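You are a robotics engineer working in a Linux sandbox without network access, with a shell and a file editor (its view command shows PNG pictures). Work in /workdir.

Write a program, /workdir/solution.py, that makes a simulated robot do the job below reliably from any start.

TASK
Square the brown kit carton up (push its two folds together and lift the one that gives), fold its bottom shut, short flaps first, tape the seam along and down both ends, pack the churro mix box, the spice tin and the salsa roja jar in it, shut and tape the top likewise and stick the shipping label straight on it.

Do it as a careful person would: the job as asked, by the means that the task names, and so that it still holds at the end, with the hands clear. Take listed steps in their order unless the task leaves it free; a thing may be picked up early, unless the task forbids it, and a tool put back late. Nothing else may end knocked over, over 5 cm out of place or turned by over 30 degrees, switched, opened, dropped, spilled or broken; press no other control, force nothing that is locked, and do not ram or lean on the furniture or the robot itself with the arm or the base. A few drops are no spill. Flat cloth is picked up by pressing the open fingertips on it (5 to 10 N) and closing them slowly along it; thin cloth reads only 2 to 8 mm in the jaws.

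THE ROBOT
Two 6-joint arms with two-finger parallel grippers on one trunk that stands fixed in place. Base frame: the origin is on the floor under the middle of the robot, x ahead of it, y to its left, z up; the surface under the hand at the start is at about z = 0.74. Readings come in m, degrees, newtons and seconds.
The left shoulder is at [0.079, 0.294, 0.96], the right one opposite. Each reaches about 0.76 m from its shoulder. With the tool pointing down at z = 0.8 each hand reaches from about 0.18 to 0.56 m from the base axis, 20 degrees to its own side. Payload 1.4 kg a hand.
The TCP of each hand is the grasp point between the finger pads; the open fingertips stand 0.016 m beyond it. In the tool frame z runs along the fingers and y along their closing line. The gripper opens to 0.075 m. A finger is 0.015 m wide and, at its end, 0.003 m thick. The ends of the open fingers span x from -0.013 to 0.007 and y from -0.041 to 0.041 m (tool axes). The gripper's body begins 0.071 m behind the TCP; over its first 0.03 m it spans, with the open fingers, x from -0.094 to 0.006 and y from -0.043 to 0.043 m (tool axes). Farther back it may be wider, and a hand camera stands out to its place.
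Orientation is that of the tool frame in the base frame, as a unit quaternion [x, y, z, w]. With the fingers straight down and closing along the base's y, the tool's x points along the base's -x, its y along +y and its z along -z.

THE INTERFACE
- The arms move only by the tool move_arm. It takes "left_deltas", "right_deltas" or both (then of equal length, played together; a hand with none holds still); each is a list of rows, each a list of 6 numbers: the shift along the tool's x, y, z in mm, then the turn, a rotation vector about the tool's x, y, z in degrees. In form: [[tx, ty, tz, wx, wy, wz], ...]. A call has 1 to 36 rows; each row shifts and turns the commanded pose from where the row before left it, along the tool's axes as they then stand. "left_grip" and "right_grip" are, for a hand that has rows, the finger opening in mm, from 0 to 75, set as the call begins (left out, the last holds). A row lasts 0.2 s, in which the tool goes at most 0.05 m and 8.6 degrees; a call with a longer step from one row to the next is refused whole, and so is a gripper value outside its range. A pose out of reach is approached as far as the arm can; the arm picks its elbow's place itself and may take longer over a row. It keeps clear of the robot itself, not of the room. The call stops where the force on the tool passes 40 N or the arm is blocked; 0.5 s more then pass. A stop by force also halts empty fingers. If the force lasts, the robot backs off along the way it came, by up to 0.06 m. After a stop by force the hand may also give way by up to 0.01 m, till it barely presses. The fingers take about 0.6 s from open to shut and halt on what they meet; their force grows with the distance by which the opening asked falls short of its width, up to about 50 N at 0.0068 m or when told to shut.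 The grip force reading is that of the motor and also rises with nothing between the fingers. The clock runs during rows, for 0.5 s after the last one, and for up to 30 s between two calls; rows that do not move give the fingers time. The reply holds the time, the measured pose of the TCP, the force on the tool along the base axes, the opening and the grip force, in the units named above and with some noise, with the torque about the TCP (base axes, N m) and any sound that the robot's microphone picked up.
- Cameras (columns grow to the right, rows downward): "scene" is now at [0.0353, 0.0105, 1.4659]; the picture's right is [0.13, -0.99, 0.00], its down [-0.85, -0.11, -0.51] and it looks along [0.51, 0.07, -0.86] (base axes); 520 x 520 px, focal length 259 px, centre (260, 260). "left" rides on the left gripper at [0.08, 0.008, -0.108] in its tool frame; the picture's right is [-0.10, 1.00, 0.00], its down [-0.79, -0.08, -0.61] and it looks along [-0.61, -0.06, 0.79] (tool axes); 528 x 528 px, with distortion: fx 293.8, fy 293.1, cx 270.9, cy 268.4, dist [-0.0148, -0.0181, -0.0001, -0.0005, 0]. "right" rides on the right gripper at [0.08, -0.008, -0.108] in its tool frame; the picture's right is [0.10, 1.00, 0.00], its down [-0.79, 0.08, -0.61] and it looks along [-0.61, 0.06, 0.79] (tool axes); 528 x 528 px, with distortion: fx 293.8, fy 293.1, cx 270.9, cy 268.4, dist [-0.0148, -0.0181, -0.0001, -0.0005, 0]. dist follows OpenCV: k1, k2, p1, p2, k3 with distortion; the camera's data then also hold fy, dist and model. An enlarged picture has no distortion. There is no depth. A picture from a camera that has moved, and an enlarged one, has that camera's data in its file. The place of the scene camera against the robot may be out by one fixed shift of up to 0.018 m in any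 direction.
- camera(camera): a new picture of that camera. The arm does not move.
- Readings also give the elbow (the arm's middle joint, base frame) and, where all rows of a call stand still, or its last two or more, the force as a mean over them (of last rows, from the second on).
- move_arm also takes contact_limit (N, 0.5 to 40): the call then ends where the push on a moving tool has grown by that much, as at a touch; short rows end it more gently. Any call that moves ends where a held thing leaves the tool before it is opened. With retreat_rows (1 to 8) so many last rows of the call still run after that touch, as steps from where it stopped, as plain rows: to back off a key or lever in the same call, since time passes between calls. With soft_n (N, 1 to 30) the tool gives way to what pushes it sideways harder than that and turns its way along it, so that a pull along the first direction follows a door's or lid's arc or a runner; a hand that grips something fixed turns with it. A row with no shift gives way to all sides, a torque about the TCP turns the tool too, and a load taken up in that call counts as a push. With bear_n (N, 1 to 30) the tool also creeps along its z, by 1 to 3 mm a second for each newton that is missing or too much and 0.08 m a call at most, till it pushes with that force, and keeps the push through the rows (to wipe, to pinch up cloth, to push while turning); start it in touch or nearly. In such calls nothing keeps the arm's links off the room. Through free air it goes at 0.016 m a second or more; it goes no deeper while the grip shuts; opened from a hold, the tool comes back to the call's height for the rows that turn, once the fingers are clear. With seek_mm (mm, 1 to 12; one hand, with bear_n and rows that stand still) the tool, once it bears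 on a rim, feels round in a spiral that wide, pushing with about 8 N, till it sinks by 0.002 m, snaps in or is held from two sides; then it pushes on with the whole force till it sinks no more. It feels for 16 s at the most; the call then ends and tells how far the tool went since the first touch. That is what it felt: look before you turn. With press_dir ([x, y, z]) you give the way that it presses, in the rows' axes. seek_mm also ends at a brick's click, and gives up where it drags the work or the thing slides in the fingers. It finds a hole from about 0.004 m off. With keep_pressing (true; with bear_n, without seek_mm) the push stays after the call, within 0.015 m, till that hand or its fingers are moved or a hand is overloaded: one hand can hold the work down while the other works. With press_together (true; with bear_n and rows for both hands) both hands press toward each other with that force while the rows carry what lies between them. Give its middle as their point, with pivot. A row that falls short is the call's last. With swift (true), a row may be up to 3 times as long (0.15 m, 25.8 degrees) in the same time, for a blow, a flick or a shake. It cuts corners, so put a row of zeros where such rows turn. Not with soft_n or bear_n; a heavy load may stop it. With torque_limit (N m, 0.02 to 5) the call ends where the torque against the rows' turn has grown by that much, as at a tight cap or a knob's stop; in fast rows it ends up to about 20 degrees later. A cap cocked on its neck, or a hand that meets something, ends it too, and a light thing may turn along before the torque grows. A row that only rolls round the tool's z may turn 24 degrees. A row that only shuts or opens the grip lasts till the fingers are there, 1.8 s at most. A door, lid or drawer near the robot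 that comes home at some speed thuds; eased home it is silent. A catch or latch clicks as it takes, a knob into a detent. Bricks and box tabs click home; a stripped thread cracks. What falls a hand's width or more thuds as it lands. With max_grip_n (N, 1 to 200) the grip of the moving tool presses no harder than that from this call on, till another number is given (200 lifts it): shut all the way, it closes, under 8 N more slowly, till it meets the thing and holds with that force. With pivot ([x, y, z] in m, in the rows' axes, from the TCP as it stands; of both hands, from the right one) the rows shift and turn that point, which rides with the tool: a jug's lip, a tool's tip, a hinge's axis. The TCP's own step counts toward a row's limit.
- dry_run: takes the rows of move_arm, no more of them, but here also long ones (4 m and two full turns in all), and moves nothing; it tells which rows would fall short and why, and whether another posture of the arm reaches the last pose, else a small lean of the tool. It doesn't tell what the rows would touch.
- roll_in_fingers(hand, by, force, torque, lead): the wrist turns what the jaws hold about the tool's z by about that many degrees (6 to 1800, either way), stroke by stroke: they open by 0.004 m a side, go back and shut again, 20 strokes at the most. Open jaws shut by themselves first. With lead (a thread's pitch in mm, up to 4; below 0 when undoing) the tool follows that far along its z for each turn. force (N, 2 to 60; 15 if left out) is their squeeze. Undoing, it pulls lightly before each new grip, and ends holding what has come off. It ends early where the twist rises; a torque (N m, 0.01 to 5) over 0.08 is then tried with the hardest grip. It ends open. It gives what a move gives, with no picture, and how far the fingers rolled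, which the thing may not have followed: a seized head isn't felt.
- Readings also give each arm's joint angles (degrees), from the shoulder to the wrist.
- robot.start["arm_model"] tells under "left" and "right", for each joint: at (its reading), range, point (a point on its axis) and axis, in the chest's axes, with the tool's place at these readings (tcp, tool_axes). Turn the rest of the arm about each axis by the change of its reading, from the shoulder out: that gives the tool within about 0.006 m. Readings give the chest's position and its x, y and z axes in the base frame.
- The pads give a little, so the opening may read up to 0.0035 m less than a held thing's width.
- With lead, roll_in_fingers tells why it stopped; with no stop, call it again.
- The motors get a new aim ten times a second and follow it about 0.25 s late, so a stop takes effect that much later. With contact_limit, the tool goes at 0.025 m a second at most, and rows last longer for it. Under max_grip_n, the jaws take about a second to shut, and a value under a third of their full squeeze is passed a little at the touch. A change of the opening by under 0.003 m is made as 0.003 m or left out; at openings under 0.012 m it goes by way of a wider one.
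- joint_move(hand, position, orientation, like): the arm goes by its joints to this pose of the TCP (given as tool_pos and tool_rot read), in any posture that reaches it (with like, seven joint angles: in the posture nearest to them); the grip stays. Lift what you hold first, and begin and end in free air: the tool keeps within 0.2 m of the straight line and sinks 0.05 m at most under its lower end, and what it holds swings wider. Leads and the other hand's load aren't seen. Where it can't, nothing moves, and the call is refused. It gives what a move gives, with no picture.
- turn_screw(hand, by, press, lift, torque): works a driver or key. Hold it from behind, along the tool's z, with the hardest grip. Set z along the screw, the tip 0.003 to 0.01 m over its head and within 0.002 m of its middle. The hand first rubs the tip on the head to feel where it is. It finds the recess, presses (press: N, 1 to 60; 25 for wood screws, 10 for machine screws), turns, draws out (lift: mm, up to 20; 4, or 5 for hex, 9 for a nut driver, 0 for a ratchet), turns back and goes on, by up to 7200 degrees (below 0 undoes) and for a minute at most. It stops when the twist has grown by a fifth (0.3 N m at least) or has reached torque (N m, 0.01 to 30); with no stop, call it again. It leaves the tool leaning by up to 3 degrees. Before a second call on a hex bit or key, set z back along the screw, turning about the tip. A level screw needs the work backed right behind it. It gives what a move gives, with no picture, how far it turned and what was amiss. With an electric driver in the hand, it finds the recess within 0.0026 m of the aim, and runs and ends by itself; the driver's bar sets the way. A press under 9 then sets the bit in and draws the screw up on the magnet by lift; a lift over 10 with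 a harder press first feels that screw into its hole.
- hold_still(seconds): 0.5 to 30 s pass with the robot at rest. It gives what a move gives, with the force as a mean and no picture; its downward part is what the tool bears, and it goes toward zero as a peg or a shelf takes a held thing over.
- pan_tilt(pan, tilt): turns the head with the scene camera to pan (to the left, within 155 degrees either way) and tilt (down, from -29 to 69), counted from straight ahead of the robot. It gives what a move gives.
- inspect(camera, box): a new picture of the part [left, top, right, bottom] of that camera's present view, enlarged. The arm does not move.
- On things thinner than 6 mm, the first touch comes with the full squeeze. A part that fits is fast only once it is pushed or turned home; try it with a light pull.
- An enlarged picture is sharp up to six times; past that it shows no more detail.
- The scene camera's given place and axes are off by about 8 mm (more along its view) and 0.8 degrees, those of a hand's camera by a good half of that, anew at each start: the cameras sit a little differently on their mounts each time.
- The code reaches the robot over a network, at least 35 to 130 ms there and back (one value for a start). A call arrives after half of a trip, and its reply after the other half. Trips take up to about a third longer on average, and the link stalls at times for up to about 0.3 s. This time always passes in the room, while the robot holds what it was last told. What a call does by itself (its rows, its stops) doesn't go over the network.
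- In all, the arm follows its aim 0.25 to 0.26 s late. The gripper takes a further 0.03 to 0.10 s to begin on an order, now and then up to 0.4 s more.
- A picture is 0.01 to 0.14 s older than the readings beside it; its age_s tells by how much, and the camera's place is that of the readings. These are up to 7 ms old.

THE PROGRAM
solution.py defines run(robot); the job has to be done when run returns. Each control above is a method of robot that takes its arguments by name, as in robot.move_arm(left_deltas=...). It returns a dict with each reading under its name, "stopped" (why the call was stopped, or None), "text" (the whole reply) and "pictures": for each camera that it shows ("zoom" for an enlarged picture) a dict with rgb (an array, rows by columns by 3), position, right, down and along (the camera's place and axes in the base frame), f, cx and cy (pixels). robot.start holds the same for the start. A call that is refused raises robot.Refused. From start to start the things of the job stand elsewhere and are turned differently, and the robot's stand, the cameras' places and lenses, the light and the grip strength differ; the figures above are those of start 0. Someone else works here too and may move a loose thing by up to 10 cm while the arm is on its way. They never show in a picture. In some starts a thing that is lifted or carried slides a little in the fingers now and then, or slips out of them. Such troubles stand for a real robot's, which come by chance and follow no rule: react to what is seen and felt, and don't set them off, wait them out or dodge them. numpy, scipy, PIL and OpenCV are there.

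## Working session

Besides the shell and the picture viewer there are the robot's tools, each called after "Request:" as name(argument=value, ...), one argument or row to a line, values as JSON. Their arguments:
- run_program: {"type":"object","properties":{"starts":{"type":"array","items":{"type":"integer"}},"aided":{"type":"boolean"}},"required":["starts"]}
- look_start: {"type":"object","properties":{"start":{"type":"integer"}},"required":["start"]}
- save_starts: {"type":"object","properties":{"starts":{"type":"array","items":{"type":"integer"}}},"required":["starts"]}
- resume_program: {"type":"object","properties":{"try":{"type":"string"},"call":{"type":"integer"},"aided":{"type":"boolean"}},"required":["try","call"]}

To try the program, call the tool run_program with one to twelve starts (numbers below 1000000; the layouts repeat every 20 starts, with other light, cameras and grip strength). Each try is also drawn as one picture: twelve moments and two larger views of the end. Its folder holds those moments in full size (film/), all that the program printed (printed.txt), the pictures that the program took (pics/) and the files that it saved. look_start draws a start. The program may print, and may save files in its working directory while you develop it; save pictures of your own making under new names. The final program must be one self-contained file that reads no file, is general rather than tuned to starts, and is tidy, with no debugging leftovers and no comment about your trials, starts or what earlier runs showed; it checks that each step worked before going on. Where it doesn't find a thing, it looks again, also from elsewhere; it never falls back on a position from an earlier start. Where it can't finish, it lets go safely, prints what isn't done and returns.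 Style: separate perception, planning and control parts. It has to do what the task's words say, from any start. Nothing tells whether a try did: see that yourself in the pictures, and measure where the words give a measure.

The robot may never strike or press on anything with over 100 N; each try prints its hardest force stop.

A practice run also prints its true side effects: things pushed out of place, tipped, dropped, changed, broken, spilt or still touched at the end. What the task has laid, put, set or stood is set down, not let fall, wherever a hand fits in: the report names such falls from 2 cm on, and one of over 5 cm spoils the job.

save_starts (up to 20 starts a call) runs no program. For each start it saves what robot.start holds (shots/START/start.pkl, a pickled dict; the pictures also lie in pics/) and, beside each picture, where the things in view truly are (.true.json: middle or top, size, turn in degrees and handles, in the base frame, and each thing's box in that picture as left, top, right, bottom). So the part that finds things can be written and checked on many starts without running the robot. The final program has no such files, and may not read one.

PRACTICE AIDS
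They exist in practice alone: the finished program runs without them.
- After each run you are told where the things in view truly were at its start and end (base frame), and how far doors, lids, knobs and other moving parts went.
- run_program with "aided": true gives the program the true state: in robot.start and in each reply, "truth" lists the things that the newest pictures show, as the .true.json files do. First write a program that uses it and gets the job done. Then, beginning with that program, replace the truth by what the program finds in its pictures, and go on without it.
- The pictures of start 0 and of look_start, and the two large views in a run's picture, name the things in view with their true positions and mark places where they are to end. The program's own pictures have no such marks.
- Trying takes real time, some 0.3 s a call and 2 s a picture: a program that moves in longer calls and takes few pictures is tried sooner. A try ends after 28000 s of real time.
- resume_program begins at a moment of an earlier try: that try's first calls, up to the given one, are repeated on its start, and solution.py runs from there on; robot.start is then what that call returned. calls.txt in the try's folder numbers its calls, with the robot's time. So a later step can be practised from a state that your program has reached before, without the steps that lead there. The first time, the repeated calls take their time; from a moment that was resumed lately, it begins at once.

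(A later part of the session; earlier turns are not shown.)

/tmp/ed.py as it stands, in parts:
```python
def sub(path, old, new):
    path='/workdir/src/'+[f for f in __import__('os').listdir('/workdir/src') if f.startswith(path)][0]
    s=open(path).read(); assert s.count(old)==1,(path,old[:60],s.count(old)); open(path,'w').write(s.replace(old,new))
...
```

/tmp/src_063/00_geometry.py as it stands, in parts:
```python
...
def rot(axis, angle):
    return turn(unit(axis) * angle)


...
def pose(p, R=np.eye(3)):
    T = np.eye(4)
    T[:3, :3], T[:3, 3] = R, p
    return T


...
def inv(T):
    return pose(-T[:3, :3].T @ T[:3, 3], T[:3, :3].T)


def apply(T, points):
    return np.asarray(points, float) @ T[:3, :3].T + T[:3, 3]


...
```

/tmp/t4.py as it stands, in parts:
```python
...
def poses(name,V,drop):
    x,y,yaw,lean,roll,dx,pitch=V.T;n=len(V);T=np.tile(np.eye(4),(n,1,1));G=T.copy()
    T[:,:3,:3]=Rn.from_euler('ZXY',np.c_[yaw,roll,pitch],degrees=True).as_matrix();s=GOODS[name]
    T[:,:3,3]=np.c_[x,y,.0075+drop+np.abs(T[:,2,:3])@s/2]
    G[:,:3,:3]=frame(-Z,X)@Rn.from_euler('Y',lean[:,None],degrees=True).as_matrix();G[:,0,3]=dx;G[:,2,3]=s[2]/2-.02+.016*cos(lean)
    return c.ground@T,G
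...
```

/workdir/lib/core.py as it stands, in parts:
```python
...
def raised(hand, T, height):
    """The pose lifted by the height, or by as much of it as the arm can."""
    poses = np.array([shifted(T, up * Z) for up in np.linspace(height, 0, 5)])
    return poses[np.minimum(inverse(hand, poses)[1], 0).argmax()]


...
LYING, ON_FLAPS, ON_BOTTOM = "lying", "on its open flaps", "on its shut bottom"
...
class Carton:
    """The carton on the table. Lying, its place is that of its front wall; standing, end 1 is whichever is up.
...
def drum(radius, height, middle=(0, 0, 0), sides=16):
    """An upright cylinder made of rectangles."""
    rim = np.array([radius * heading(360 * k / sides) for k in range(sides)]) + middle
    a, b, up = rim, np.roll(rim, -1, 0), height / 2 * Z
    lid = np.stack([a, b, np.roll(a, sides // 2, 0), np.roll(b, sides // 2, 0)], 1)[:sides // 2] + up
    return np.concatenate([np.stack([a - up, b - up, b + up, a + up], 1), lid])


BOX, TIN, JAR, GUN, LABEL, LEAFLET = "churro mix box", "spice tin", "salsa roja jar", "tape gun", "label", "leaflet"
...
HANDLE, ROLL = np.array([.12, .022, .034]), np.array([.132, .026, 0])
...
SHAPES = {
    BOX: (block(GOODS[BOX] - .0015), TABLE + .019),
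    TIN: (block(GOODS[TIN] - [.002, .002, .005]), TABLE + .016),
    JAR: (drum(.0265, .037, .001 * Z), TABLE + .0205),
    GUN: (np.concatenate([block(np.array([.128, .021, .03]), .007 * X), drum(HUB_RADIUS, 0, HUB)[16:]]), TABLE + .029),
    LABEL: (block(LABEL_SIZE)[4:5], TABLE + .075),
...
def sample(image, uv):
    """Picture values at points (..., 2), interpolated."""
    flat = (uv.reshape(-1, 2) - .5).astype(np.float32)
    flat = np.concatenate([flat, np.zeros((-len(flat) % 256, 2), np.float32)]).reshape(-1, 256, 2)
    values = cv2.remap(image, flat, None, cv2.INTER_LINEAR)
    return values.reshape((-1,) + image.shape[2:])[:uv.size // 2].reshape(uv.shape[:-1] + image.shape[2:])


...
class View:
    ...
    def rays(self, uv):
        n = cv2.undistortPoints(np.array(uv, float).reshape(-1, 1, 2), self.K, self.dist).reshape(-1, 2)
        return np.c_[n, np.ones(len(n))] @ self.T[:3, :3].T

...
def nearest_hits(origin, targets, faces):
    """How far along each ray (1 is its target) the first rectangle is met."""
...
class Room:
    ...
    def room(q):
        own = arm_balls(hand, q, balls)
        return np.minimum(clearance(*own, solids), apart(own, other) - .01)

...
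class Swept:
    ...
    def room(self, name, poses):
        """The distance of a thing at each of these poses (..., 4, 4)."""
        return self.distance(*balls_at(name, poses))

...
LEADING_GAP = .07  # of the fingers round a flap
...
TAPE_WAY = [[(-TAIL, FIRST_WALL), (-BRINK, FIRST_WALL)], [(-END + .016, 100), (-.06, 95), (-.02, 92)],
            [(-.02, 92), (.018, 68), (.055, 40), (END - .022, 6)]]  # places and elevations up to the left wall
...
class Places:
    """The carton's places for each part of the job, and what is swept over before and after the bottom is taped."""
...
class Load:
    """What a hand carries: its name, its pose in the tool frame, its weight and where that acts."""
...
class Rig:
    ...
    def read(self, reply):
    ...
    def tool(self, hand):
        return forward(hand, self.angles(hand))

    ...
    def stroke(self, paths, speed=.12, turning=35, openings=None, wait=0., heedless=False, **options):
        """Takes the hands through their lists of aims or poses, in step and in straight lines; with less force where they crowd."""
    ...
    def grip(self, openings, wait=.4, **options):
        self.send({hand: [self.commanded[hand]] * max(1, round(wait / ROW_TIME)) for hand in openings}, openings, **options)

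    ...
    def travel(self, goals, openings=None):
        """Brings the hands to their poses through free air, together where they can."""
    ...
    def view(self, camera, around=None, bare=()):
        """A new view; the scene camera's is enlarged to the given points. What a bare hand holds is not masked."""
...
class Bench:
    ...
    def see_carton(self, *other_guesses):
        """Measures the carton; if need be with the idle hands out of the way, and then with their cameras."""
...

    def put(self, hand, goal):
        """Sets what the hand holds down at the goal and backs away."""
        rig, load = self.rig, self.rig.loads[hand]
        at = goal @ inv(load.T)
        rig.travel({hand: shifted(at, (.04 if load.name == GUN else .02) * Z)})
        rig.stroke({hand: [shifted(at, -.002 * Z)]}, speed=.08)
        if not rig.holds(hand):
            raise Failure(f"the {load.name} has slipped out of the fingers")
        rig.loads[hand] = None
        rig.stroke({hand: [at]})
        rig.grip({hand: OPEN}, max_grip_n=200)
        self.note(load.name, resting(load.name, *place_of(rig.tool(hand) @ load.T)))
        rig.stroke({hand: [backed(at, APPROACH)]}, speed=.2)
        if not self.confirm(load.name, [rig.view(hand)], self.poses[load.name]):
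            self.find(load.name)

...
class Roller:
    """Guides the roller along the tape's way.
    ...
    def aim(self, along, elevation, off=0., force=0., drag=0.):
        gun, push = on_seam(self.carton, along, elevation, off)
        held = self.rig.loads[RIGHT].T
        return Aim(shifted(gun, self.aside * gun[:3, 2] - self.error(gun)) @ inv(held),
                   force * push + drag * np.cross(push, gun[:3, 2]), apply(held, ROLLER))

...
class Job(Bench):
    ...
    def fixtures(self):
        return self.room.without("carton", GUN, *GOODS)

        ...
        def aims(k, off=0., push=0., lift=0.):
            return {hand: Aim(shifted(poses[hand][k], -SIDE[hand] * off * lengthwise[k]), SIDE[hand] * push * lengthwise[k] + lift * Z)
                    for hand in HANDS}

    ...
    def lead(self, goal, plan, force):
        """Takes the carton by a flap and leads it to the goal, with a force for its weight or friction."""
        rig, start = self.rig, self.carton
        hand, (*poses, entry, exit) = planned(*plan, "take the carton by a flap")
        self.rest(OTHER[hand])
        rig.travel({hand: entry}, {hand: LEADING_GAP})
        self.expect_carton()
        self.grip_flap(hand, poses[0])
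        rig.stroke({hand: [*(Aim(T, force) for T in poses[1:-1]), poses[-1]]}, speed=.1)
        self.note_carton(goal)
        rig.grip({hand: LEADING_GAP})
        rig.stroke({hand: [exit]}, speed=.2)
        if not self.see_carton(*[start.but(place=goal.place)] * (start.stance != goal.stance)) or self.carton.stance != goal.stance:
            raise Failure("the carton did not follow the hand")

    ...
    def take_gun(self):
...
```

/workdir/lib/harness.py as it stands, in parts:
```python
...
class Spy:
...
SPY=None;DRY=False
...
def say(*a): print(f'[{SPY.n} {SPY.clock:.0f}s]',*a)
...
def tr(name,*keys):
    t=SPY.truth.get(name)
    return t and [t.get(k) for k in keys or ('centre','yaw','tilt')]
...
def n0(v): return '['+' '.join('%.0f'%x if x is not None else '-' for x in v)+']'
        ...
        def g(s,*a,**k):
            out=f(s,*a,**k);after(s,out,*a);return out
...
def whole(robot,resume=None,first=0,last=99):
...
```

```bash
cd /workdir; cat src/30_vision.py
```

```text
# ======================================================================================
# Perception: pictures, colours and model fitting
# ======================================================================================

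def ramp(value, zero, one):
    return np.clip((value - zero) / (one - zero), 0, 1)


def sample(image, uv):
    """Picture values at points (..., 2), interpolated."""
    flat = (uv.reshape(-1, 2) - .5).astype(np.float32)
    flat = np.concatenate([flat, np.zeros((-len(flat) % 256, 2), np.float32)]).reshape(-1, 256, 2)
    values = cv2.remap(image, flat, None, cv2.INTER_LINEAR)
    return values.reshape((-1,) + image.shape[2:])[:uv.size // 2].reshape(uv.shape[:-1] + image.shape[2:])


def closed(paint):
    """Paints over print and other fine marks."""
    return cv2.morphologyEx(paint, cv2.MORPH_CLOSE, cv2.getStructuringElement(cv2.MORPH_ELLIPSE, (11, 11)))


def rounded(paint):
    """Fills the holes and bays that glare leaves in each patch."""
    filled = np.zeros(paint.shape, np.uint8)
    for outline in cv2.findContours((paint > .5).astype(np.uint8), cv2.RETR_EXTERNAL, cv2.CHAIN_APPROX_SIMPLE)[0]:
        cv2.fillConvexPoly(filled, cv2.convexHull(outline), 1)
    return np.maximum(paint, cv2.erode(filled, np.ones((3, 3), np.uint8)))


def grown(paint, faint):
    """Adds the faint patches that touch a painted one."""
    labels = cv2.connectedComponents((np.maximum(paint, faint) > .5).astype(np.uint8))[1]
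    return np.maximum(paint, faint * np.isin(labels, labels[paint > .9]))


def picture_pose(picture):
    return pose(picture["position"], frame(picture["along"], np.array(picture["right"])))


class View:
    """A picture with its camera's pose, its colour channels and the parts that the robot hides."""

    def __init__(self, camera, picture, T):
        self.camera, self.T, self.rgb = camera, T, picture["rgb"]
        self.K = np.array([[picture["f"], 0, picture["cx"]], [0, picture.get("fy", picture["f"]), picture["cy"]],
                           [0, 0, 1.]])
        self.dist = np.array(picture.get("dist", np.zeros(5)), float)
        log = np.log(cv2.GaussianBlur(self.rgb.astype(np.float32), (0, 0), .8) + 4)
        self.light, self.green, self.blue = log[..., 1], log[..., 1] - log[..., 0], log[..., 2] - log[..., 1]
        self.clear = np.ones(self.light.shape, np.float32)
        self.paints = {}

    def project(self, points):
        p = (points - self.T[:3, 3]) @ self.T[:3, :3]
        n = p[..., :2] / np.maximum(p[..., 2:], 1e-3)
        r = np.minimum((n * n).sum(-1, keepdims=True), 2.2)
        return n * (1 + self.dist[0] * r + self.dist[1] * r * r) * np.diag(self.K)[:2] + self.K[:2, 2]

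    def rays(self, uv):
        n = cv2.undistortPoints(np.array(uv, float).reshape(-1, 1, 2), self.K, self.dist).reshape(-1, 2)
        return np.c_[n, np.ones(len(n))] @ self.T[:3, :3].T

    def distance(self, points):
        return np.linalg.norm(points - self.T[:3, 3], axis=-1)

    def hide(self, middles, radii):
        """Marks what lies behind these balls as unseen."""
        depth = (middles - self.T[:3, 3]) @ self.T[:3, 2]
        for uv, d, r in zip(self.project(middles), depth, radii):
            if d > r + .01 and np.abs(uv).max() < 3000:
                cv2.circle(self.clear, tuple(int(c) for c in uv), int(self.K[0, 0] * (r + .004) / d) + 3, 0, -1)

    def paint(self, colour):
        """How far each pixel has the named colour, from 0 to 1."""
        if colour not in self.paints:
            self.paints[colour] = self.mix(colour).astype(np.float32)
        return self.paints[colour]

    def mix(self, colour):
        green, blue = self.green, self.blue
        if colour == "brown":
            return ramp(green, -.08, -.16) * ramp(green, -.6, -.5) * ramp(blue, -.14, -.22) * ramp(blue, -.75, -.6)
        if colour == "wood":
            return self.paint("brown") * ramp(green, -.17, -.23)
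        if colour == "orange":
            return ramp(green, -.45, -.65) * ramp(blue, -.6, -.9)
        if colour == "red":
            return ramp(green, -.55, -.85) * ramp(blue, -.75, -.5)
        if colour == "crimson":
            return closed(ramp(green - .8 * blue, -.2, -.45) * ramp(green, -.4, -.6))
        if colour == "tape":
            return ramp(blue, -.6, -.75)
        if colour == "warm":
            return closed(np.maximum(ramp(green, -.43, -.7), ramp(blue, -.54, -.8)))
        if colour == "warm lump":
            return rounded(grown(self.paint("warm"), closed(ramp(green, -.39, -.47))))
        if colour == "teal":
            return rounded(closed(ramp(green, -.1, .3)))
        brown = self.paint("brown") * self.clear
        level = np.median(self.light[brown > .9]) if (brown > .9).any() else 4.5
        if colour == "white":
            raw = ramp(self.light - level, -.3, .7) * ramp(green + blue, -.6, -.4)
            return cv2.morphologyEx(raw, cv2.MORPH_CLOSE, np.ones((9, 9)))
        hue = cv2.GaussianBlur(self.hue(), (0, 0), 1.5)
        wood = np.percentile(hue[brown > .9], 25) if (brown > .9).any() else 0
        return brown * ramp(hue - wood, .02, .06)

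    def hue(self):
        return self.green - .7 * self.blue

    def look(self, colour, points):
        """The paint at these points and whether they are seen."""
        uv = self.project(points)
        return sample(self.paint(colour), uv), sample(self.clear, uv)

    def channels(self, colour):
        """The channels in which the edges of a thing of this colour show, scaled alike."""
        if colour != "card":
            return self.paint(colour)[..., None].repeat(2, -1) * 1.5
        if "edges" not in self.paints:
            self.paints["edges"] = np.dstack([self.light / .25, self.hue() / .09, self.blue / .2])
        return self.paints["edges"]


def nearest_hits(origin, targets, faces):
    """How far along each ray (1 is its target) the first rectangle is met."""
    corner, u, v = faces[:, 0], faces[:, 1] - faces[:, 0], faces[:, 3] - faces[:, 0]
    normal, d = np.cross(u, v), targets - origin
    t = ((corner - origin) * normal).sum(-1) / (d @ normal.T + 1e-15)
    p = origin + t[..., None] * d[:, None] - corner
    a, b = (p * u).sum(-1) / (u * u).sum(-1), (p * v).sum(-1) / (v * v).sum(-1)
    return np.where((np.abs(a - .5) <= .5) & (np.abs(b - .5) <= .5) & (t > 0), t, np.inf).min(1)


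def surface_points(faces):
    """Points all over the faces, out to just short of their edges."""
    spacing = np.sqrt(np.linalg.norm(np.cross(faces[:, 1] - faces[:, 0], faces[:, 3] - faces[:, 0]), axis=1).sum() / 100)
    points = []
    for corner, b, _, d in faces:
        u, v = (np.linspace(.002, n - .002, 2 + int(n / spacing))[:, None] * unit(side)
                for side in (b - corner, d - corner) for n in [np.linalg.norm(side)])
        points.append((corner + u[:, None] + v).reshape(-1, 3))
    return np.concatenate(points)


def edge_points(faces):
    return np.linspace(faces, np.roll(faces, 1, 1), 12, endpoint=False).reshape(-1, 3)


class Edges:
    """The places in a view at which the edges of a model were found."""

    def __init__(self, view, faces, colour, reach):
        self.view = view
        corners = faces.reshape(-1, 3)
        first = np.arange(len(corners))
        second, behind = first // 4 * 4 + (first + 1) % 4, first // 4 * 4 + (first + 3) % 4
        spacing = .014 if colour == "card" else .008
        counts = np.maximum(1, np.linalg.norm(corners[second] - corners, axis=1) / spacing).astype(int)
        self.first, self.second = first.repeat(counts), second.repeat(counts)
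        self.share = np.concatenate([(np.arange(n) + .5) / n for n in counts])[:, None]
        points = self.points(faces)
        along = unit(corners[self.second] - corners[self.first])
        inward = unit(corners[behind] - corners).repeat(counts, 0)
        uv = view.project(points)
        tangent = unit(view.project(points + .001 * along) - uv + 1e-9)
        self.normal = tangent[:, ::-1] * [1, -1]
        depth = ((view.project(points + .001 * inward) - uv) * self.normal).sum(1)
        self.normal *= -np.sign(depth)[:, None]
        scale = view.K[0, 0] / view.distance(points)
        eye = view.T[:3, 3]
        usable = np.abs(depth) > .00025 * scale
        usable &= (1 - nearest_hits(eye, points + .002 * inward, faces)) * view.distance(points) < .002
        outside = eye + view.rays(uv + self.normal * .003 * scale[:, None])
        beyond = nearest_hits(eye, outside, faces)
        if colour == "card":
            flush = np.abs(unit(outside - eye) * np.minimum(beyond, 9)[:, None] * np.linalg.norm(outside - eye, axis=1)[:, None]
                           + eye - points)
            usable &= (flush * np.abs(np.cross(along, inward))).sum(1) > .001
        else:
            usable &= np.isinf(beyond)
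        self.found, strength = self.search(uv, tangent, colour, reach * np.maximum(scale, 500))
        usable &= strength >= 0
        self.expected = usable.sum()
        keep = usable & (strength > .12)
        for name in ("first", "second", "share", "normal", "found"):
            setattr(self, name, getattr(self, name)[keep])
        self.scale = np.minimum(scale[keep], 1000) / scale[keep]

    def points(self, faces):
        corners = faces.reshape(-1, 3)
        return corners[self.first] * (1 - self.share) + corners[self.second] * self.share

    def search(self, uv, tangent, colour, reach):
        """Along each normal, the step away from the face's own colour; its strength is -1 where unseen."""
        span = int(min(reach.max(), 30)) + 4
        steps = np.arange(-span, span + 1.)
        line = uv[:, None] + steps[:, None] * self.normal[:, None]
        profile = np.mean([sample(self.view.channels(colour), line + k * tangent[:, None]) for k in (-2, 0, 2)], 0)
        slope = np.zeros(line.shape[:2])
        slope[:, 1:-1] = np.linalg.norm(profile[:, 2:] - profile[:, :-2], axis=-1) / 2
        own = sample(self.view.paint("brown" if colour == "card" else colour), line - 3 * self.normal[:, None])
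        peak = (slope >= np.roll(slope, 1, 1)) & (slope >= np.roll(slope, -1, 1)) & (own > .6)
        if colour == "card":
            inner = np.median([np.roll(profile, k, 1) for k in (5, 7, 9)], 0)
            change = np.linalg.norm(np.roll(profile, -1, 1) - inner, axis=-1)
            peak &= change > np.linalg.norm(np.roll(profile, 2, 1) - inner, axis=-1) + .2
        clear = sample(self.view.clear, line)
        near = np.abs(steps) <= reach[:, None]
        score = np.minimum(slope, .4) * peak * near * clear * np.exp(-(steps / reach[:, None]) ** 2)
        rows, k = np.arange(len(uv)), np.clip(score.argmax(1), 1, 2 * span - 1)
        before, at, after = slope[rows, k - 1], slope[rows, k], slope[rows, k + 1]
        offset = steps[k] + np.clip((before - after) / (2 * (before - 2 * at + after) - 1e-9), -.5, .5)
        strength = np.where(clear[:, span - 3:span + 4].min(1) > .5, at * (score[rows, k] > 0), -1)
        return uv + offset[:, None] * self.normal, strength

    def misfit(self, faces):
        """About the millimetres by which each place lies off the model's edge."""
        return ((self.view.project(self.points(faces)) - self.found) * self.normal).sum(1) * self.scale


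def fit_edges(views, model, colour, start, spread, reaches=(.012, .007, .004)):
    """Fits model(values) -> faces to the views; gives the values, the share of edges met and their count."""
    values, spread = np.array(start, float), np.array(spread, float)
    for reach in reaches:
        edges = [Edges(view, model(values), colour, reach) for view in views]

        def misfit(v):
            faces = model(v)
            return np.concatenate([e.misfit(faces) for e in edges] + [(v - start) / spread])

        values = least_squares(misfit, values, x_scale=spread, loss="cauchy", f_scale=250 * reach, max_nfev=12).x
    met = (np.abs(misfit(values)[:-len(values)]) < 2).sum()
    return values, met / max(1, sum(e.expected for e in edges)), met


def coverage(probes, colour, places):
    """For each place (x, y, yaw): how well the probes (view, points, whether the colour is wanted), set there, agree."""
    c, s = cos(places[:, 2:]), sin(places[:, 2:])
    hit, seen = 0, 0
    for view, points, wanted in probes:
        world = np.stack([places[:, :1] + c * points[:, 0] - s * points[:, 1],
                          places[:, 1:2] + s * points[:, 0] + c * points[:, 1], 0 * c + points[:, 2]], -1)
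        paint, clear = view.look(colour, world)
        hit, seen = hit + (np.where(wanted, paint, 1 - paint) * clear).sum(1), seen + clear.sum(1)
    doubt = .2 * max(len(points) for _, points, _ in probes)
    return (hit + doubt / 2) / (seen + doubt)


def all_over(views, faces):
    """Probes for the whole surface of a model."""
    points = surface_points(faces)
    return [(view, points, True) for view in views]


def around_outline(view, faces, place, depths):
    """A probe on both sides of the outline of a model that stands at the place."""
    eye = view.T[:3, 3]
    starts, ends = faces.reshape(-1, 3), np.roll(faces, -1, 1).reshape(-1, 3)
    counts = np.maximum(1, np.linalg.norm(ends - starts, axis=1) / .022).astype(int)
    share = np.concatenate([(np.arange(n) + .5) / n for n in counts])[:, None]
    along = (ends - starts).repeat(counts, 0)
    points = starts.repeat(counts, 0) + share * along
    across = unit(np.cross(points - eye, along))
    on_outline = np.not_equal(*(np.isfinite(nearest_hits(eye, points + side * .005 * across, faces)) for side in (-1, 1)))
    points = np.concatenate([(points + side * depth * across)[on_outline] for depth in depths for side in (-1, 1)])
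    return view, apply(inv(planar(*place, 0)), points), np.isfinite(nearest_hits(eye, points, faces))


def search_place(probes, colour, start, spread, rounds=5, count=250):
    """The place near start at which the probes agree best with the colour."""
    random = np.random.default_rng(0)
    best, spread = np.array(start, float), np.array(spread, float)
    for _ in range(rounds):
        places = np.vstack([best, best + random.uniform(-1, 1, (count, 3)) * spread])
        scores = coverage(probes, colour, places)
        best, spread = places[scores.argmax()], spread * .45
    return best, scores.max()


GRID_STEP = .005
GRID = np.stack(np.meshgrid(np.arange(.15, 1., GRID_STEP), np.arange(-1., .65, GRID_STEP), [0.], indexing="ij"), -1)[:, :, 0]


def colour_map(views, colour, height):
    """The colour's share over the room's plan, at this height."""
    looks = [view.look(colour, GRID + height * Z) for view in views]
    return sum(paint * clear for paint, clear in looks) / (sum(clear for _, clear in looks) + .01)


def peaks(plan, size, count):
    """Where patches of about this size stand out most."""
    n = round(size / GRID_STEP) // 2 * 2 + 1
    score = cv2.blur(plan, (n, n)) - cv2.blur(plan, (3 * n, 3 * n))
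    found = []
    for _ in range(count):
        i, j = np.unravel_index(score.argmax(), score.shape)
        if score[i, j] > .08:
            found.append(GRID[i, j, :2])
        cv2.circle(score, (int(j), int(i)), n, -1, -1)
    return found
```

```bash
cd /workdir; sed -n 1,96p src/35_find.py; cat build.sh; cat dev/exp60.py | head -60; cat /tmp/ed.py
```

```text
# ======================================================================================
# Perception: finding the things
# ======================================================================================

COLOURS = {BOX: "teal", TIN: "warm lump", JAR: "warm lump", GUN: "crimson", LABEL: "white"}
TELLTALES = {BOX: ("teal", .06), TIN: ("orange", .055), JAR: ("red", .04), GUN: ("crimson", .05), LABEL: ("white", .08)}


def thing_faces(name, place, lie=FLAT_LIE):
    return apply(resting(name, *place) @ lie, SHAPES[name][0])


def flat_carton_faces(place):
    return Carton(place, corner=FLAT).faces()


def roll_masked(view, gun):
    """The view without the gun's roll, unless the hub in it faces the camera."""
    if unit(view.T[:3, 3] - apply(gun, HUB)) @ gun[:3, 2] < .3:
        view = copy.copy(view)
        view.clear = view.clear.copy()
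        view.hide(apply(gun, [HUB]), [HUB_RADIUS + .008])
    return view


def shown(views, colour, points):
    """The share of a colour at those of the points that are seen."""
    paint, clear = np.concatenate([view.look(colour, points) for view in views], 1)
    return paint @ clear / (clear.sum() + .1 * len(points))


def likeness(views, name, place, lie):
    """Whether what fits the outline of a thing also has the marks that tell it from the others, from 0 to 1."""
    T = resting(name, *place) @ lie
    points = surface_points(thing_faces(name, place, lie)[:6])
    if name == TIN:
        return ramp(shown(views, "orange", points) - 2 * shown(views, "red", points), .1, .2)
    if name == GUN:
        roll = apply(T, surface_points(drum(.05, .05, ROLL)))
        return ramp(shown(views, "crimson", points), .3, .55) * ramp(shown(views, "tape", roll) + shown(views, "crimson", roll), -.1, .8)
    return 1.


def fit_thing(views, name, guess, spread, lie=FLAT_LIE):
    """The place (x, y, yaw) of a thing near a guess, and how well it fits, from 0 to 1."""
    colour = COLOURS[name]
    if name == GUN:
        views = [roll_masked(view, resting(name, *guess) @ lie) for view in views]
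    place, covered = search_place(all_over(views, thing_faces(name, (0, 0, 0), lie)), colour, guess, spread)
    place, share, count = fit_edges(views, lambda v: thing_faces(name, v, lie), colour, place, (.01, .01, 10), (.008, .004))
    return place, share * min(1, count / 12) * ramp(covered, .5, .8)


def gun_guess(views, spot, point, lie):
    """The gun's likeliest place if this point of it lies over the spot."""
    guesses = np.array([(*spot, yaw) - rot(Z, yaw) @ apply(lie, point) * [1, 1, 0] for yaw in range(-180, 180, 10)])
    handle, roll = thing_faces(GUN, (0, 0, 0), lie)[:6], apply(resting(GUN, 0, 0, 0) @ lie, drum(.05, .05, ROLL))
    scores = 2 * coverage(all_over(views, handle), "crimson", guesses)
    return guesses[(scores + sum(coverage(all_over(views, roll), colour, guesses) for colour in ("tape", "crimson"))).argmax()]


def find_thing(views, name, allowed, lie=FLAT_LIE):
    """Looks for a thing wherever allowed(x, y) holds."""
    telltale, size = TELLTALES[name]
    best = None, 0
    for point in [0 * X] + [HUB] * (name == GUN):
        plan = colour_map(views, telltale, SHAPES[name][1] + apply(lie, point)[2]) * allowed(GRID[..., 0], GRID[..., 1])
        for spot in peaks(plan, size, 3):
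            if name == GUN:
                guess, spread = gun_guess(views, spot, point, lie), (.03, .03, 15)
            else:
                guess, spread = (*spot, -90), (.02, .02, 0 if name == JAR and not quarters_rolled(lie) else 90)
            place, fit = fit_thing(views, name, guess, spread, lie)
            best = max(best, (place, fit * likeness(views, name, place, lie) * allowed(*place[:2])), key=lambda found: found[1])
    return best


def find_hub(view, gun):
    """How far the hub of the gun with about this pose lies off, across the line of sight, and how well it fits."""
    disc = apply(gun, drum(HUB_RADIUS, 0, HUB, 24)[24:])
    across = frame(apply(gun, HUB) - view.T[:3, 3], X)[:, :2].T
    rings = apply(gun, [HUB + share * HUB_RADIUS * heading(a) for share in (.5, .85, 1.25) for a in range(0, 360, 15)])
    shifts = np.array(list(itertools.product(np.arange(-.036, .037, .003), repeat=2)))
    paint, clear = view.look("red", rings + (shifts @ across)[:, None])
    start = shifts[((2 * paint - 1) * clear * np.repeat([1, 1, -1], 24)).sum(1).argmax()]
    middle = apply(gun, HUB)
    values, share, count = fit_edges([view], lambda v: middle + (disc - middle) * v[2] + v[:2] @ across, "red",
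                                     [*start, 1], (.01, .01, .01), (.006, .004))
    return values[:2], across, share * min(1, count / 12)


def find_label_shift(view, label):
    """How far the label with about this pose lies off in a view from close by, and how well it fits."""
    shift, share, count = fit_edges([view], lambda v: apply(label, SHAPES[LABEL][0]) + v, "white", np.zeros(3),
#!/bin/sh
/workdir/mk.sh
( echo "import sys; sys.path.insert(0,'/workdir/lib')"; echo "from harness import *"; cat $1; echo; echo "def run(robot): main(robot, body)" ) > /workdir/solution.py
import harness as H
def truth_pose(name,lie_hint=None):
    t=H.SPY.truth[TN[name]]
    if name!=GUN:
        lie=FLAT_LIE if t['tilt']<30 or t['tilt']>150 else fallen_lies(name)[0]
        return resting(name,*t['centre'][:2],t['yaw'])@lie
    h,c=np.array(t['handles'][0]),np.array(t['centre']);best=None
    for lie in [FLAT_LIE]+fallen_lies(GUN):
        d=lie[:3,:3]@[.094,.017,0];yaw=azimuth(c-h)-azimuth(d);T=resting(GUN,*h[:2],yaw)@lie
        e=abs(T[2,3]-h[2])+abs(d[2]-(c-h)[2])+abs(np.degrees(np.arccos(np.clip(T[2,2],-1,1)))-t['tilt'])/3000
        if best is None or e<best[0]: best=e,T
    return best[1]
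def by_truth():
    def find(b,name,where=None,views=()):
        b.rest(*b.idle_hands());b.overview();p=np.array(H.SPY.truth[TN[name]]['centre'])*[1,1,0]+[0,0,TABLE]
        hand=RIGHT if name==GUN else LEFT
        for P in look_poses(hand,p,b.room.without(),2,b.rig.body(OTHER[hand])):
            b.rig.travel({hand:P},{hand:OPEN});b.rig.view(hand)
        b.note(name,truth_pose(name));say('found',name,{k:v for k,v in H.SPY.truth[TN[name]].items() if k!='name'},quarters_rolled(b.poses[name]))
    def confirm(b,name,views,T):
        P=truth_pose(name);P=min(P@symmetries(name),key=lambda Q:gap(Q,T)[1]);ok=gap(P,T)[0]<.025 and gap(P,T)[1]<20
        if ok: b.note(name,P)
        return ok
    Bench.find,Bench.confirm=find,confirm
def tip(b,name,rolls,pitch=0):
    def choose():
        places=free_places(name,b.poses[name][:2,3],b.table,b.room.without(name,'table'),Swept(cartons=[b.carton]))
        return np.concatenate([places@pose(r*Z)@tipped(name,a,pitch) for a in rolls for r in(0,.015)]),np.concatenate([effort(places,b.poses[name])+.1*k for k in range(2*len(rolls))])
    b.fallen[name]=b.poses[name];b.carry(name,choose);say('tipped',name,rolls,tr(TN[name]))
def tried(b,f,*a):
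    try: f(*a)
    except Failure as e:
        say('gave up',e)
        try: b.let_go()
        except Failure: pass
def blocking(b):
    rig=b.rig;b.places=Places(b.carton,b.table,b.fixtures(),b.room.solids[GUN]);b.take_gun()
    c=Carton(b.places.taping,ON_FLAPS,short=90,long=90);r=Roller(rig,c);A=r.aim(*TAPE_WAY[1][0],.035);C=rig.command_for(RIGHT,reaching(RIGHT,A.T))
    try: rig.travel({RIGHT:A.T})
    except Failure as e: say('travel',e)
    def go(tag,poses,left=False,**k):
        call=dict(right_deltas=rig.rows(RIGHT,poses),**k)
        if left: call['left_deltas']=[[0]*6]*len(poses)
        t0=H.SPY.clock
        try: rep=rig.robot.move_arm(**call)
        except rig.robot.Refused as e: return say(tag,'refused',str(e)[:80])
        rig.read(rep);rig.commanded[RIGHT]=rig.read_poses[RIGHT] if rep['stopped'] else poses[-1]
        say(tag,len(poses),'%.1fs'%(H.SPY.clock-t0),(rep['stopped'] or 'ok')[:22],n0((rig.read_poses[RIGHT][:3,3]-C[:3,3])*1e3),n0(rep['right_contact_force']))
        return rep['stopped']
    def up(n=4): return [between(rig.commanded[RIGHT],C,(k+1)/n) for k in range(n)]
    for tag,k in (('contact',dict(contact_limit=40)),('soft',dict(soft_n=30)),('torque',dict(torque_limit=5)),('grip',dict(right_grip=0)),('pivot',dict(pivot=[0,0,0])),('bear',dict(bear_n=1))):
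        go(tag+' up',up(),**k)
        go(tag+' side',[shifted(C,.01*j*Y) for j in (0,1,2,3)],**k)
        go(tag+' back+still',up()+[C]*3,**k)
    go('both',up(),True)
    go('down fast',up()+[shifted(C,.04*Z),C])
    rig.commanded[RIGHT]=C;rig.restate(RIGHT);say('joint_move',rig.reply['stopped'],n0((rig.read_poses[RIGHT][:3,3]-C[:3,3])*1e3))
    rig.pause(1);say('still',rig.reply['stopped'],n0((rig.read_poses[RIGHT][:3,3]-C[:3,3])*1e3))
    for dz in (.005,.01,.015,.02): go('drop%g'%dz,up()+[shifted(C,dz*Z)]*2+[C])
    go('one row',[shifted(C,-.02*Z)])
def sub(path, old, new):
    path='/workdir/src/'+[f for f in __import__('os').listdir('/workdir/src') if f.startswith(path)][0]
    s=open(path).read(); assert s.count(old)==1,(path,old[:60],s.count(old)); open(path,'w').write(s.replace(old,new))
def cut(path, start, end, new):
    path='/workdir/src/'+[f for f in __import__('os').listdir('/workdir/src') if f.startswith(path)][0]
    s=open(path).read(); assert s.count(start)==1,(path,start,s.count(start)); a=s.index(start); b=s.index(end,a+1); open(path,'w').write(s[:a]+new+s[b:])
```

```bash
cd /workdir; sed -n 1,121p src/00_geometry.py | grep -n "def \|^[A-Z]" ; cat > /tmp/e1.py <<'E'
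exec(open('/tmp/ed.py').read())
sub('35','''def find_label_shift(view, label):''','''def drooped(held, angle):
    """The gun's pose in the tool frame after it has pivoted between the pads."""
    return pose(0 * Z, rot(Y, -angle)) @ held


def find_droop(view, tool, held):
    """The angle by which the gun has pivoted in the hand that took this view."""
    uv = np.mgrid[4:view.rgb.shape[1]:7, 4:view.rgb.shape[0]:7].reshape(2, -1).T.astype(float)
    uv = uv[sample(view.clear, uv) > .5]
    eye, paint = view.T[:3, 3], sample(view.paint("crimson"), uv)
    targets = eye + view.rays(uv)

    def overlap(angle):
        red, roll = (nearest_hits(eye, targets, apply(tool @ drooped(held, angle), faces))
                     for faces in (SHAPES[GUN][0], drum(.055, .048, ROLL)))
        return paint[red < roll].sum() / (np.maximum(paint, red < roll).sum() + 1)

    return max(range(-36, 46, 3), key=overlap)


def find_label_shift(view, label):''')
sub('70','''    def put(self, hand, goal):
        """Sets what the hand holds down at the goal and backs away."""
        rig, load = self.rig, self.rig.loads[hand]
        at = goal @ inv(load.T)
''','''    def gun_has_pivoted(self):
        """Looks whether the gun's weight has turned it between the pads, and if so notes how it is held now."""
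        rig, load = self.rig, self.rig.loads[RIGHT]
        angle = find_droop(rig.view(RIGHT, bare=[RIGHT]), rig.tool(RIGHT), load.T)
        if abs(angle) > 7:
            rig.loads[RIGHT] = Load(GUN, drooped(load.T, angle), load.weight, ROLL)
        return abs(angle) > 7

    def put(self, hand, goal):
        """Sets what the hand holds down at the goal and backs away."""
        rig, load = self.rig, self.rig.loads[hand]
        at = goal @ inv(load.T)
''')
sub('80','''        rig.grip({hand: LEADING_GAP})
        rig.stroke({hand: [exit]}, speed=.2)
        if not self.see_carton(*''','''        rig.grip({hand: LEADING_GAP})
        rig.stroke({hand: [exit, raised(hand, exit, .025)]}, speed=.2)
        if not self.see_carton(*''')
sub('80','''        rig.stroke({hand: [exit]}, speed=.2)
        if not self.see_carton() or''','''        rig.stroke({hand: [exit, raised(hand, exit, .02)]}, speed=.2)
        if not self.see_carton() or''')
E
python /tmp/e1.py
cat > dev/exp64.py <<'E'
import harness as H
def body(robot):
    b=whole(robot,last=1);rig=b.rig
    b.places=Places(b.carton,b.table,b.fixtures(),b.room.solids[GUN])
    def look(tag):
        v=rig.view(RIGHT,bare=[RIGHT]);T=rig.tool(RIGHT);a=find_droop(v,T,rig.loads[RIGHT].T)
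        pickle.dump((T,rig.loads[RIGHT].T),open(f'held_{H.SPY.n:03d}.pkl','wb'))
        rig.view('scene');g=H.SPY.truth['red tape gun'];h,c=apply(inv(T),[g['handles'][0],g['centre']]);d=c-h
        say(tag,'est',a,'true %.1f'%np.degrees(np.arctan2(d[2],d[0])),'h',n0(h*1e3),'w%.1f'%(rig.widths[RIGHT]*1e3),'tilt',g['tilt']);return np.degrees(np.arctan2(d[2],d[0]))
    b.take_gun();look('lifted')
    rig.stroke({RIGHT:[raised(RIGHT,rig.aims[RIGHT].T,.09)]});look('high')
    for n in (40,34,29,25,21,18,15,12):
        rig.grip({RIGHT:0},wait=.6,max_grip_n=n)
        if look('grip%d'%n)>18: break
    rig.grip({RIGHT:0},max_grip_n=200)
    say('pivoted',b.gun_has_pivoted());look('after')
    b.put(RIGHT,b.poses[GUN]);say(tr('red tape gun'))
    b.take_gun();look('again')
    c=Carton(b.places.taping,ON_FLAPS,short=90,long=90);r=Roller(rig,c);rig.travel({RIGHT:r.aim(*TAPE_WAY[1][0],.035).T});look('upright')
    b.put(RIGHT,b.poses[GUN])
E
./build.sh dev/exp64.py; python -c "import sys; sys.path.insert(0,'lib'); import core"
```

```text
3:Lengths are in metres, angles in degrees, poses are 4 x 4 matrices in the base frame.
20:X, Y, Z = np.eye(3)
21:CORNERS = np.array(list(itertools.product((-1., 1.), repeat=3)))
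28:def unit(v):
33:def cos(angle):
37:def sin(angle):
41:def wrap(angle, period=360):
45:def heading(angle):
49:def azimuth(v):
53:def turn(vector):
58:def rot(axis, angle):
62:def rotation_vector(R):
66:def frame(z, x):
73:def pose(p, R=np.eye(3)):
79:def planar(x, y, yaw, z):
83:def inv(T):
87:def apply(T, points):
91:def shifted(T, d):
95:def backed(T, distance):
100:def about(point, axis, angle):
105:def placed(R, local, point):
110:def between(A, B, t):
115:def gap(A, B):
120:def apply_all(poses, point):
```

Request:
run_program(
  starts=[5,14,2,9],
  aided=true,
)

```text
start 5: the program ran to its end; ended at 62 s after 30 calls; force stops 0; side effects: none; picture: runs/064_start5/film.png
truly, at the start (base frame, m): brown kit carton middle [0.519, -0.215, 0.742], turned -65.0 degrees; churro mix box middle [0.548, 0.012, 0.759], turned -87.0 degrees; brown kit carton inside top [0.479, -0.234, 0.818], turned -65.0 degrees; spice tin middle [0.464, 0.018, 0.756], turned 96.0 degrees; salsa roja jar middle [0.495, 0.112, 0.76], turned -10.0 degrees; shipping label middle [0.707, 0.005, 0.815], turned -63.0 degrees; brown kit carton left bottom flap middle [0.427, -0.22, 0.748], turned to 0.0 degrees (shut 90.0, open 0.0); brown kit carton front bottom flap middle [0.439, -0.253, 0.742], turned to 0.0 degrees (shut 90.0, open 0.0); brown kit carton left wall middle [0.504, -0.184, 0.748], turned to 2.0 degrees (shut 90.0, open 0.0); brown kit carton back bottom flap middle [0.503, -0.389, 0.751], turned to 0.0 degrees (shut 90.0, open 0.0); brown kit carton back wall middle [0.583, -0.351, 0.751], turned to 178.0 degrees (shut 90.0, open 0.0); folded teal t-shirt middle [0.576, 0.588, 0.791], turned -90.0 degrees; brown kit carton left top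 flap middle [0.581, -0.147, 0.748], turned to 0.0 degrees (shut 90.0, open 0.0); folded teal t-shirt middle [0.578, 0.595, 0.771], turned -89.0 degrees; brown kit carton front top flap middle [0.599, -0.177, 0.742], turned to 0.0 degrees (shut 90.0, open 0.0); folded teal t-shirt middle [0.566, 0.589, 0.75], turned -91.0 degrees
truly, at the end (base frame, m): brown kit carton middle [0.519, -0.215, 0.742], turned -65.0 degrees; churro mix box middle [0.548, 0.012, 0.759], turned -87.0 degrees; brown kit carton inside top [0.479, -0.234, 0.818], turned -65.0 degrees; spice tin middle [0.464, 0.018, 0.756], turned 96.0 degrees; salsa roja jar middle [0.495, 0.112, 0.76], turned -10.0 degrees; shipping label middle [0.707, 0.005, 0.815], turned -63.0 degrees; red tape gun middle [0.648, -0.664, 0.769], turned 0.0 degrees; brown kit carton back bottom flap middle [0.503, -0.389, 0.751], turned to 0.0 degrees (shut 90.0, open 0.0); brown kit carton right wall middle [0.598, -0.383, 0.744], turned to 2.0 degrees (shut 90.0, open 0.0); brown kit carton back wall middle [0.583, -0.351, 0.751], turned to 178.0 degrees (shut 90.0, open 0.0); brown kit carton right top flap middle [0.675, -0.346, 0.744], turned to -0.0 degrees (shut 90.0, open 0.0); brown kit carton back top flap middle [0.663, -0.313, 0.751], turned to 0.0 degrees (shut 90.0, open 0.0); folded teal t-shirt middle [0.576, 0.588, 0.791], turned -90.0 degrees; brown kit carton front bottom flap middle [0.439, -0.253, 0.742], turned to 0.0 degrees (shut 90.0, open 0.0); folded teal t-shirt middle [0.578, 0.595, 0.771], turned -89.0 degrees
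truly, parts that move: brown kit carton left bottom flap turns from 90 (shut) to 0 (open) degrees: 0 at the start, 0 to 0 on the way, 0 at the end; brown kit carton front bottom flap turns from 90 (shut) to 0 (open) degrees: 0 at the start, 0 to 0 on the way, 0 at the end; brown kit carton left wall turns from 90 (shut) to 0 (open) degrees: 2 at the start, 2 to 2 on the way, 2 at the end; brown kit carton back bottom flap turns from 90 (shut) to 0 (open) degrees: 0 at the start, 0 to 0 on the way, 0 at the end; brown kit carton back wall turns from 90 (shut) to 0 (open) degrees: 178 at the start, 178 to 178 on the way, 178 at the end; brown kit carton left top flap turns from 90 (shut) to 0 (open) degrees: 0 at the start, 0 to 0 on the way, 0 at the end; brown kit carton front top flap turns from 90 (shut) to 0 (open) degrees: 0 at the start, 0 to 0 on the way, 0 at the end; brown kit carton back top flap turns from 90 (shut) to 0 (open) degrees: 0 at the start, 0 to 0 on the way, 0 at the end

start 14: the program ran to its end; ended at 116 s after 74 calls; force stops 0; side effects: none; picture: runs/064_start14/film.png
truly, at the start (base frame, m): brown kit carton middle [0.493, -0.214, 0.742], turned -102.0 degrees; churro mix box middle [0.503, 0.04, 0.759], turned -87.0 degrees; brown kit carton inside top [0.449, -0.204, 0.818], turned -102.0 degrees; spice tin middle [0.406, -0.012, 0.756], turned 44.0 degrees; salsa roja jar middle [0.563, 0.156, 0.76], turned 148.0 degrees; shipping label middle [0.645, 0.026, 0.815], turned -86.0 degrees; brown kit carton left bottom flap middle [0.417, -0.161, 0.748], turned to 0.0 degrees (shut 90.0, open 0.0); brown kit carton front bottom flap middle [0.406, -0.195, 0.742], turned to 0.0 degrees (shut 90.0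, open 0.0); brown kit carton back bottom flap middle [0.374, -0.341, 0.751], turned to 0.0 degrees (shut 90.0, open 0.0); brown kit carton left wall middle [0.5, -0.179, 0.748], turned to 2.0 degrees (shut 90.0, open 0.0); brown kit carton back wall middle [0.461, -0.36, 0.751], turned to 178.0 degrees (shut 90.0, open 0.0); folded teal t-shirt middle [0.526, 0.638, 0.791], turned -90.0 degrees; folded teal t-shirt middle [0.528, 0.645, 0.771], turned -89.0 degrees; brown kit carton left top flap middle [0.583, -0.197, 0.748], turned to 0.0 degrees (shut 90.0, open 0.0); folded teal t-shirt middle [0.516, 0.639, 0.75], turned -91.0 degrees; brown kit carton front top flap middle [0.58, -0.233, 0.742], turned to 0.0 degrees (shut 90.0, open 0.0)
truly, at the end (base frame, m): brown kit carton middle [0.493, -0.214, 0.742], turned -102.0 degrees; churro mix box middle [0.503, 0.04, 0.759], turned -87.0 degrees; brown kit carton inside top [0.449, -0.204, 0.818], turned -102.0 degrees; spice tin middle [0.406, -0.012, 0.756], turned 44.0 degrees; salsa roja jar middle [0.563, 0.156, 0.76], turned 148.0 degrees; shipping label middle [0.645, 0.026, 0.815], turned -86.0 degrees; red tape gun middle [0.461, -0.615, 0.769], turned 31.0 degrees; brown kit carton right bottom flap middle [0.371, -0.377, 0.744], turned to -0.0 degrees (shut 90.0, open 0.0); brown kit carton back wall middle [0.461, -0.36, 0.751], turned to 178.0 degrees (shut 90.0, open 0.0); brown kit carton back top flap middle [0.548, -0.379, 0.751], turned to 0.0 degrees (shut 90.0, open 0.0); brown kit carton back bottom flap middle [0.374, -0.341, 0.751], turned to 0.0 degrees (shut 90.0, open 0.0); folded teal t-shirt middle [0.526, 0.638, 0.791], turned -90.0 degrees; folded teal t-shirt middle [0.528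, 0.645, 0.771], turned -89.0 degrees; folded teal t-shirt middle [0.516, 0.639, 0.75], turned -91.0 degrees
truly, parts that move: brown kit carton left bottom flap turns from 90 (shut) to 0 (open) degrees: 0 at the start, 0 to 0 on the way, 0 at the end; brown kit carton front bottom flap turns from 90 (shut) to 0 (open) degrees: 0 at the start, 0 to 0 on the way, 0 at the end; brown kit carton back bottom flap turns from 90 (shut) to 0 (open) degrees: 0 at the start, 0 to 0 on the way, 0 at the end; brown kit carton left wall turns from 90 (shut) to 0 (open) degrees: 2 at the start, 2 to 2 on the way, 2 at the end; brown kit carton back wall turns from 90 (shut) to 0 (open) degrees: 178 at the start, 178 to 178 on the way, 178 at the end; brown kit carton left top flap turns from 90 (shut) to 0 (open) degrees: 0 at the start, 0 to 0 on the way, 0 at the end; brown kit carton front top flap turns from 90 (shut) to 0 (open) degrees: 0 at the start, 0 to 0 on the way, 0 at the end; brown kit carton right bottom flap turns from 90 (shut) to 0 (open) degrees: -0 at the start, -0 to -0 on the way, -0 at the end

start 2: the program ran to its end; ended at 131 s after 92 calls; force stops 0; side effects: none; picture: runs/064_start2/film.png
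truly, at the start (base frame, m): brown kit carton middle [0.5, -0.18, 0.742], turned -90.0 degrees; churro mix box middle [0.492, 0.045, 0.759], turned -94.0 degrees; brown kit carton inside top [0.455, -0.18, 0.818], turned -90.0 degrees; spice tin middle [0.384, 0.017, 0.756], turned -20.0 degrees; salsa roja jar middle [0.474, 0.177, 0.76], turned 121.0 degrees; shipping label middle [0.615, 0.075, 0.815], turned -90.0 degrees; brown kit carton left bottom flap middle [0.415, -0.145, 0.748], turned to 0.0 degrees (shut 90.0, open 0.0); brown kit carton front bottom flap middle [0.411, -0.18, 0.742], turned to 0.0 degrees (shut 90.0, open 0.0); brown kit carton left wall middle [0.5, -0.145, 0.748], turned to 2.0 degrees (shut 90.0, open 0.0); brown kit carton back bottom flap middle [0.411, -0.33, 0.751], turned to 0.0 degrees (shut 90.0, open 0.0); brown kit carton back wall middle [0.5, -0.33, 0.751], turned to 178.0 degrees (shut 90.0, open 0.0); brown kit carton left top flap middle [0.585, -0.145, 0.748], turned to 0.0 degrees (shut 90.0, open 0.0); brown kit carton front top flap middle [0.589, -0.18, 0.742], turned to 0.0 degrees (shut 90.0, open 0.0); folded teal t-shirt middle [0.526, 0.638, 0.791], turned -90.0 degrees; folded teal t-shirt middle [0.528, 0.645, 0.771], turned -89.0 degrees; folded teal t-shirt middle [0.516, 0.639, 0.75], turned -91.0 degrees
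truly, at the end (base frame, m): brown kit carton middle [0.5, -0.18, 0.742], turned -90.0 degrees; churro mix box middle [0.492, 0.045, 0.759], turned -94.0 degrees; brown kit carton inside top [0.455, -0.18, 0.818], turned -90.0 degrees; spice tin middle [0.384, 0.017, 0.756], turned -20.0 degrees; salsa roja jar middle [0.474, 0.177, 0.76], turned 121.0 degrees; shipping label middle [0.615, 0.075, 0.815], turned -90.0 degrees; red tape gun middle [0.459, -0.629, 0.769], turned 27.0 degrees; brown kit carton back bottom flap middle [0.411, -0.33, 0.751], turned to 0.0 degrees (shut 90.0, open 0.0); brown kit carton back wall middle [0.5, -0.33, 0.751], turned to 178.0 degrees (shut 90.0, open 0.0); brown kit carton back top flap middle [0.589, -0.33, 0.751], turned to 0.0 degrees (shut 90.0, open 0.0); folded teal t-shirt middle [0.526, 0.638, 0.791], turned -90.0 degrees; folded teal t-shirt middle [0.528, 0.645, 0.771], turned -89.0 degrees; folded teal t-shirt middle [0.516, 0.639, 0.75], turned -91.0 degrees
truly, parts that move: brown kit carton left bottom flap turns from 90 (shut) to 0 (open) degrees: 0 at the start, 0 to 0 on the way, 0 at the end; brown kit carton front bottom flap turns from 90 (shut) to 0 (open) degrees: 0 at the start, 0 to 0 on the way, 0 at the end; brown kit carton left wall turns from 90 (shut) to 0 (open) degrees: 2 at the start, 2 to 2 on the way, 2 at the end; brown kit carton back bottom flap turns from 90 (shut) to 0 (open) degrees: 0 at the start, 0 to 0 on the way, 0 at the end; brown kit carton back wall turns from 90 (shut) to 0 (open) degrees: 178 at the start, 178 to 178 on the way, 178 at the end; brown kit carton left top flap turns from 90 (shut) to 0 (open) degrees: 0 at the start, 0 to 0 on the way, 0 at the end; brown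 kit carton front top flap turns from 90 (shut) to 0 (open) degrees: 0 at the start, 0 to 0 on the way, 0 at the end; brown kit carton back top flap turns from 90 (shut) to 0 (open) degrees: 0 at the start, 0 to 0 on the way, 0 at the end

start 9: the program ran to its end; ended at 113 s after 76 calls; force stops 0; side effects: none; picture: runs/064_start9/film.png
truly, at the start (base frame, m): brown kit carton middle [0.499, -0.206, 0.742], turned -73.0 degrees; churro mix box middle [0.515, 0.013, 0.759], turned 36.0 degrees; brown kit carton inside top [0.456, -0.219, 0.818], turned -73.0 degrees; spice tin middle [0.394, 0.043, 0.756], turned 78.0 degrees; salsa roja jar middle [0.426, 0.236, 0.76], turned 0.0 degrees; shipping label middle [0.627, 0.05, 0.815], turned -93.0 degrees; brown kit carton left bottom flap middle [0.407, -0.197, 0.748], turned to 0.0 degrees (shut 90.0, open 0.0); brown kit carton front bottom flap middle [0.414, -0.232, 0.742], turned to 0.0 degrees (shut 90.0, open 0.0); brown kit carton left wall middle [0.488, -0.172, 0.748], turned to 2.0 degrees (shut 90.0, open 0.0); brown kit carton back bottom flap middle [0.457, -0.375, 0.751], turned to 0.0 degrees (shut 90.0, open 0.0); brown kit carton back wall middle [0.542, -0.349, 0.751], turned to 178.0 degrees (shut 90.0, open 0.0); brown kit carton left top flap middle [0.57, -0.148, 0.748], turned to 0.0 degrees (shut 90.0, open 0.0); brown kit carton front top flap middle [0.584, -0.18, 0.742], turned to 0.0 degrees (shut 90.0, open 0.0); brown kit carton back top flap middle [0.627, -0.324, 0.751], turned to 0.0 degrees (shut 90.0, open 0.0); label feeder middle [0.653, 0.049, 0.777], turned -93.0 degrees
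truly, at the end (base frame, m): brown kit carton middle [0.499, -0.206, 0.742], turned -73.0 degrees; churro mix box middle [0.515, 0.013, 0.759], turned 36.0 degrees; brown kit carton inside top [0.456, -0.219, 0.818], turned -73.0 degrees; spice tin middle [0.394, 0.043, 0.756], turned 78.0 degrees; salsa roja jar middle [0.426, 0.236, 0.76], turned 0.0 degrees; shipping label middle [0.627, 0.05, 0.815], turned -93.0 degrees; red tape gun middle [0.458, -0.631, 0.769], turned 30.0 degrees; brown kit carton back bottom flap middle [0.457, -0.375, 0.751], turned to 0.0 degrees (shut 90.0, open 0.0); brown kit carton back wall middle [0.542, -0.349, 0.751], turned to 178.0 degrees (shut 90.0, open 0.0); folded teal t-shirt middle [0.476, 0.638, 0.791], turned -90.0 degrees; folded teal t-shirt middle [0.478, 0.645, 0.771], turned -89.0 degrees; folded teal t-shirt middle [0.466, 0.639, 0.75], turned -91.0 degrees; brown kit carton back top flap middle [0.627, -0.324, 0.751], turned to 0.0 degrees (shut 90.0, open 0.0); brown kit carton front bottom flap middle [0.414, -0.232, 0.742], turned to 0.0 degrees (shut 90.0, open 0.0)
truly, parts that move: brown kit carton left bottom flap turns from 90 (shut) to 0 (open) degrees: 0 at the start, 0 to 0 on the way, 0 at the end; brown kit carton front bottom flap turns from 90 (shut) to 0 (open) degrees: 0 at the start, 0 to 0 on the way, 0 at the end; brown kit carton left wall turns from 90 (shut) to 0 (open) degrees: 2 at the start, 2 to 2 on the way, 2 at the end; brown kit carton back bottom flap turns from 90 (shut) to 0 (open) degrees: 0 at the start, 0 to 0 on the way, 0 at the end; brown kit carton back wall turns from 90 (shut) to 0 (open) degrees: 178 at the start, 178 to 178 on the way, 178 at the end; brown kit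 carton left top flap turns from 90 (shut) to 0 (open) degrees: 0 at the start, 0 to 0 on the way, 0 at the end; brown kit carton front top flap turns from 90 (shut) to 0 (open) degrees: 0 at the start, 0 to 0 on the way, 0 at the end; brown kit carton back top flap turns from 90 (shut) to 0 (open) degrees: 0 at the start, 0 to 0 on the way, 0 at the end
```

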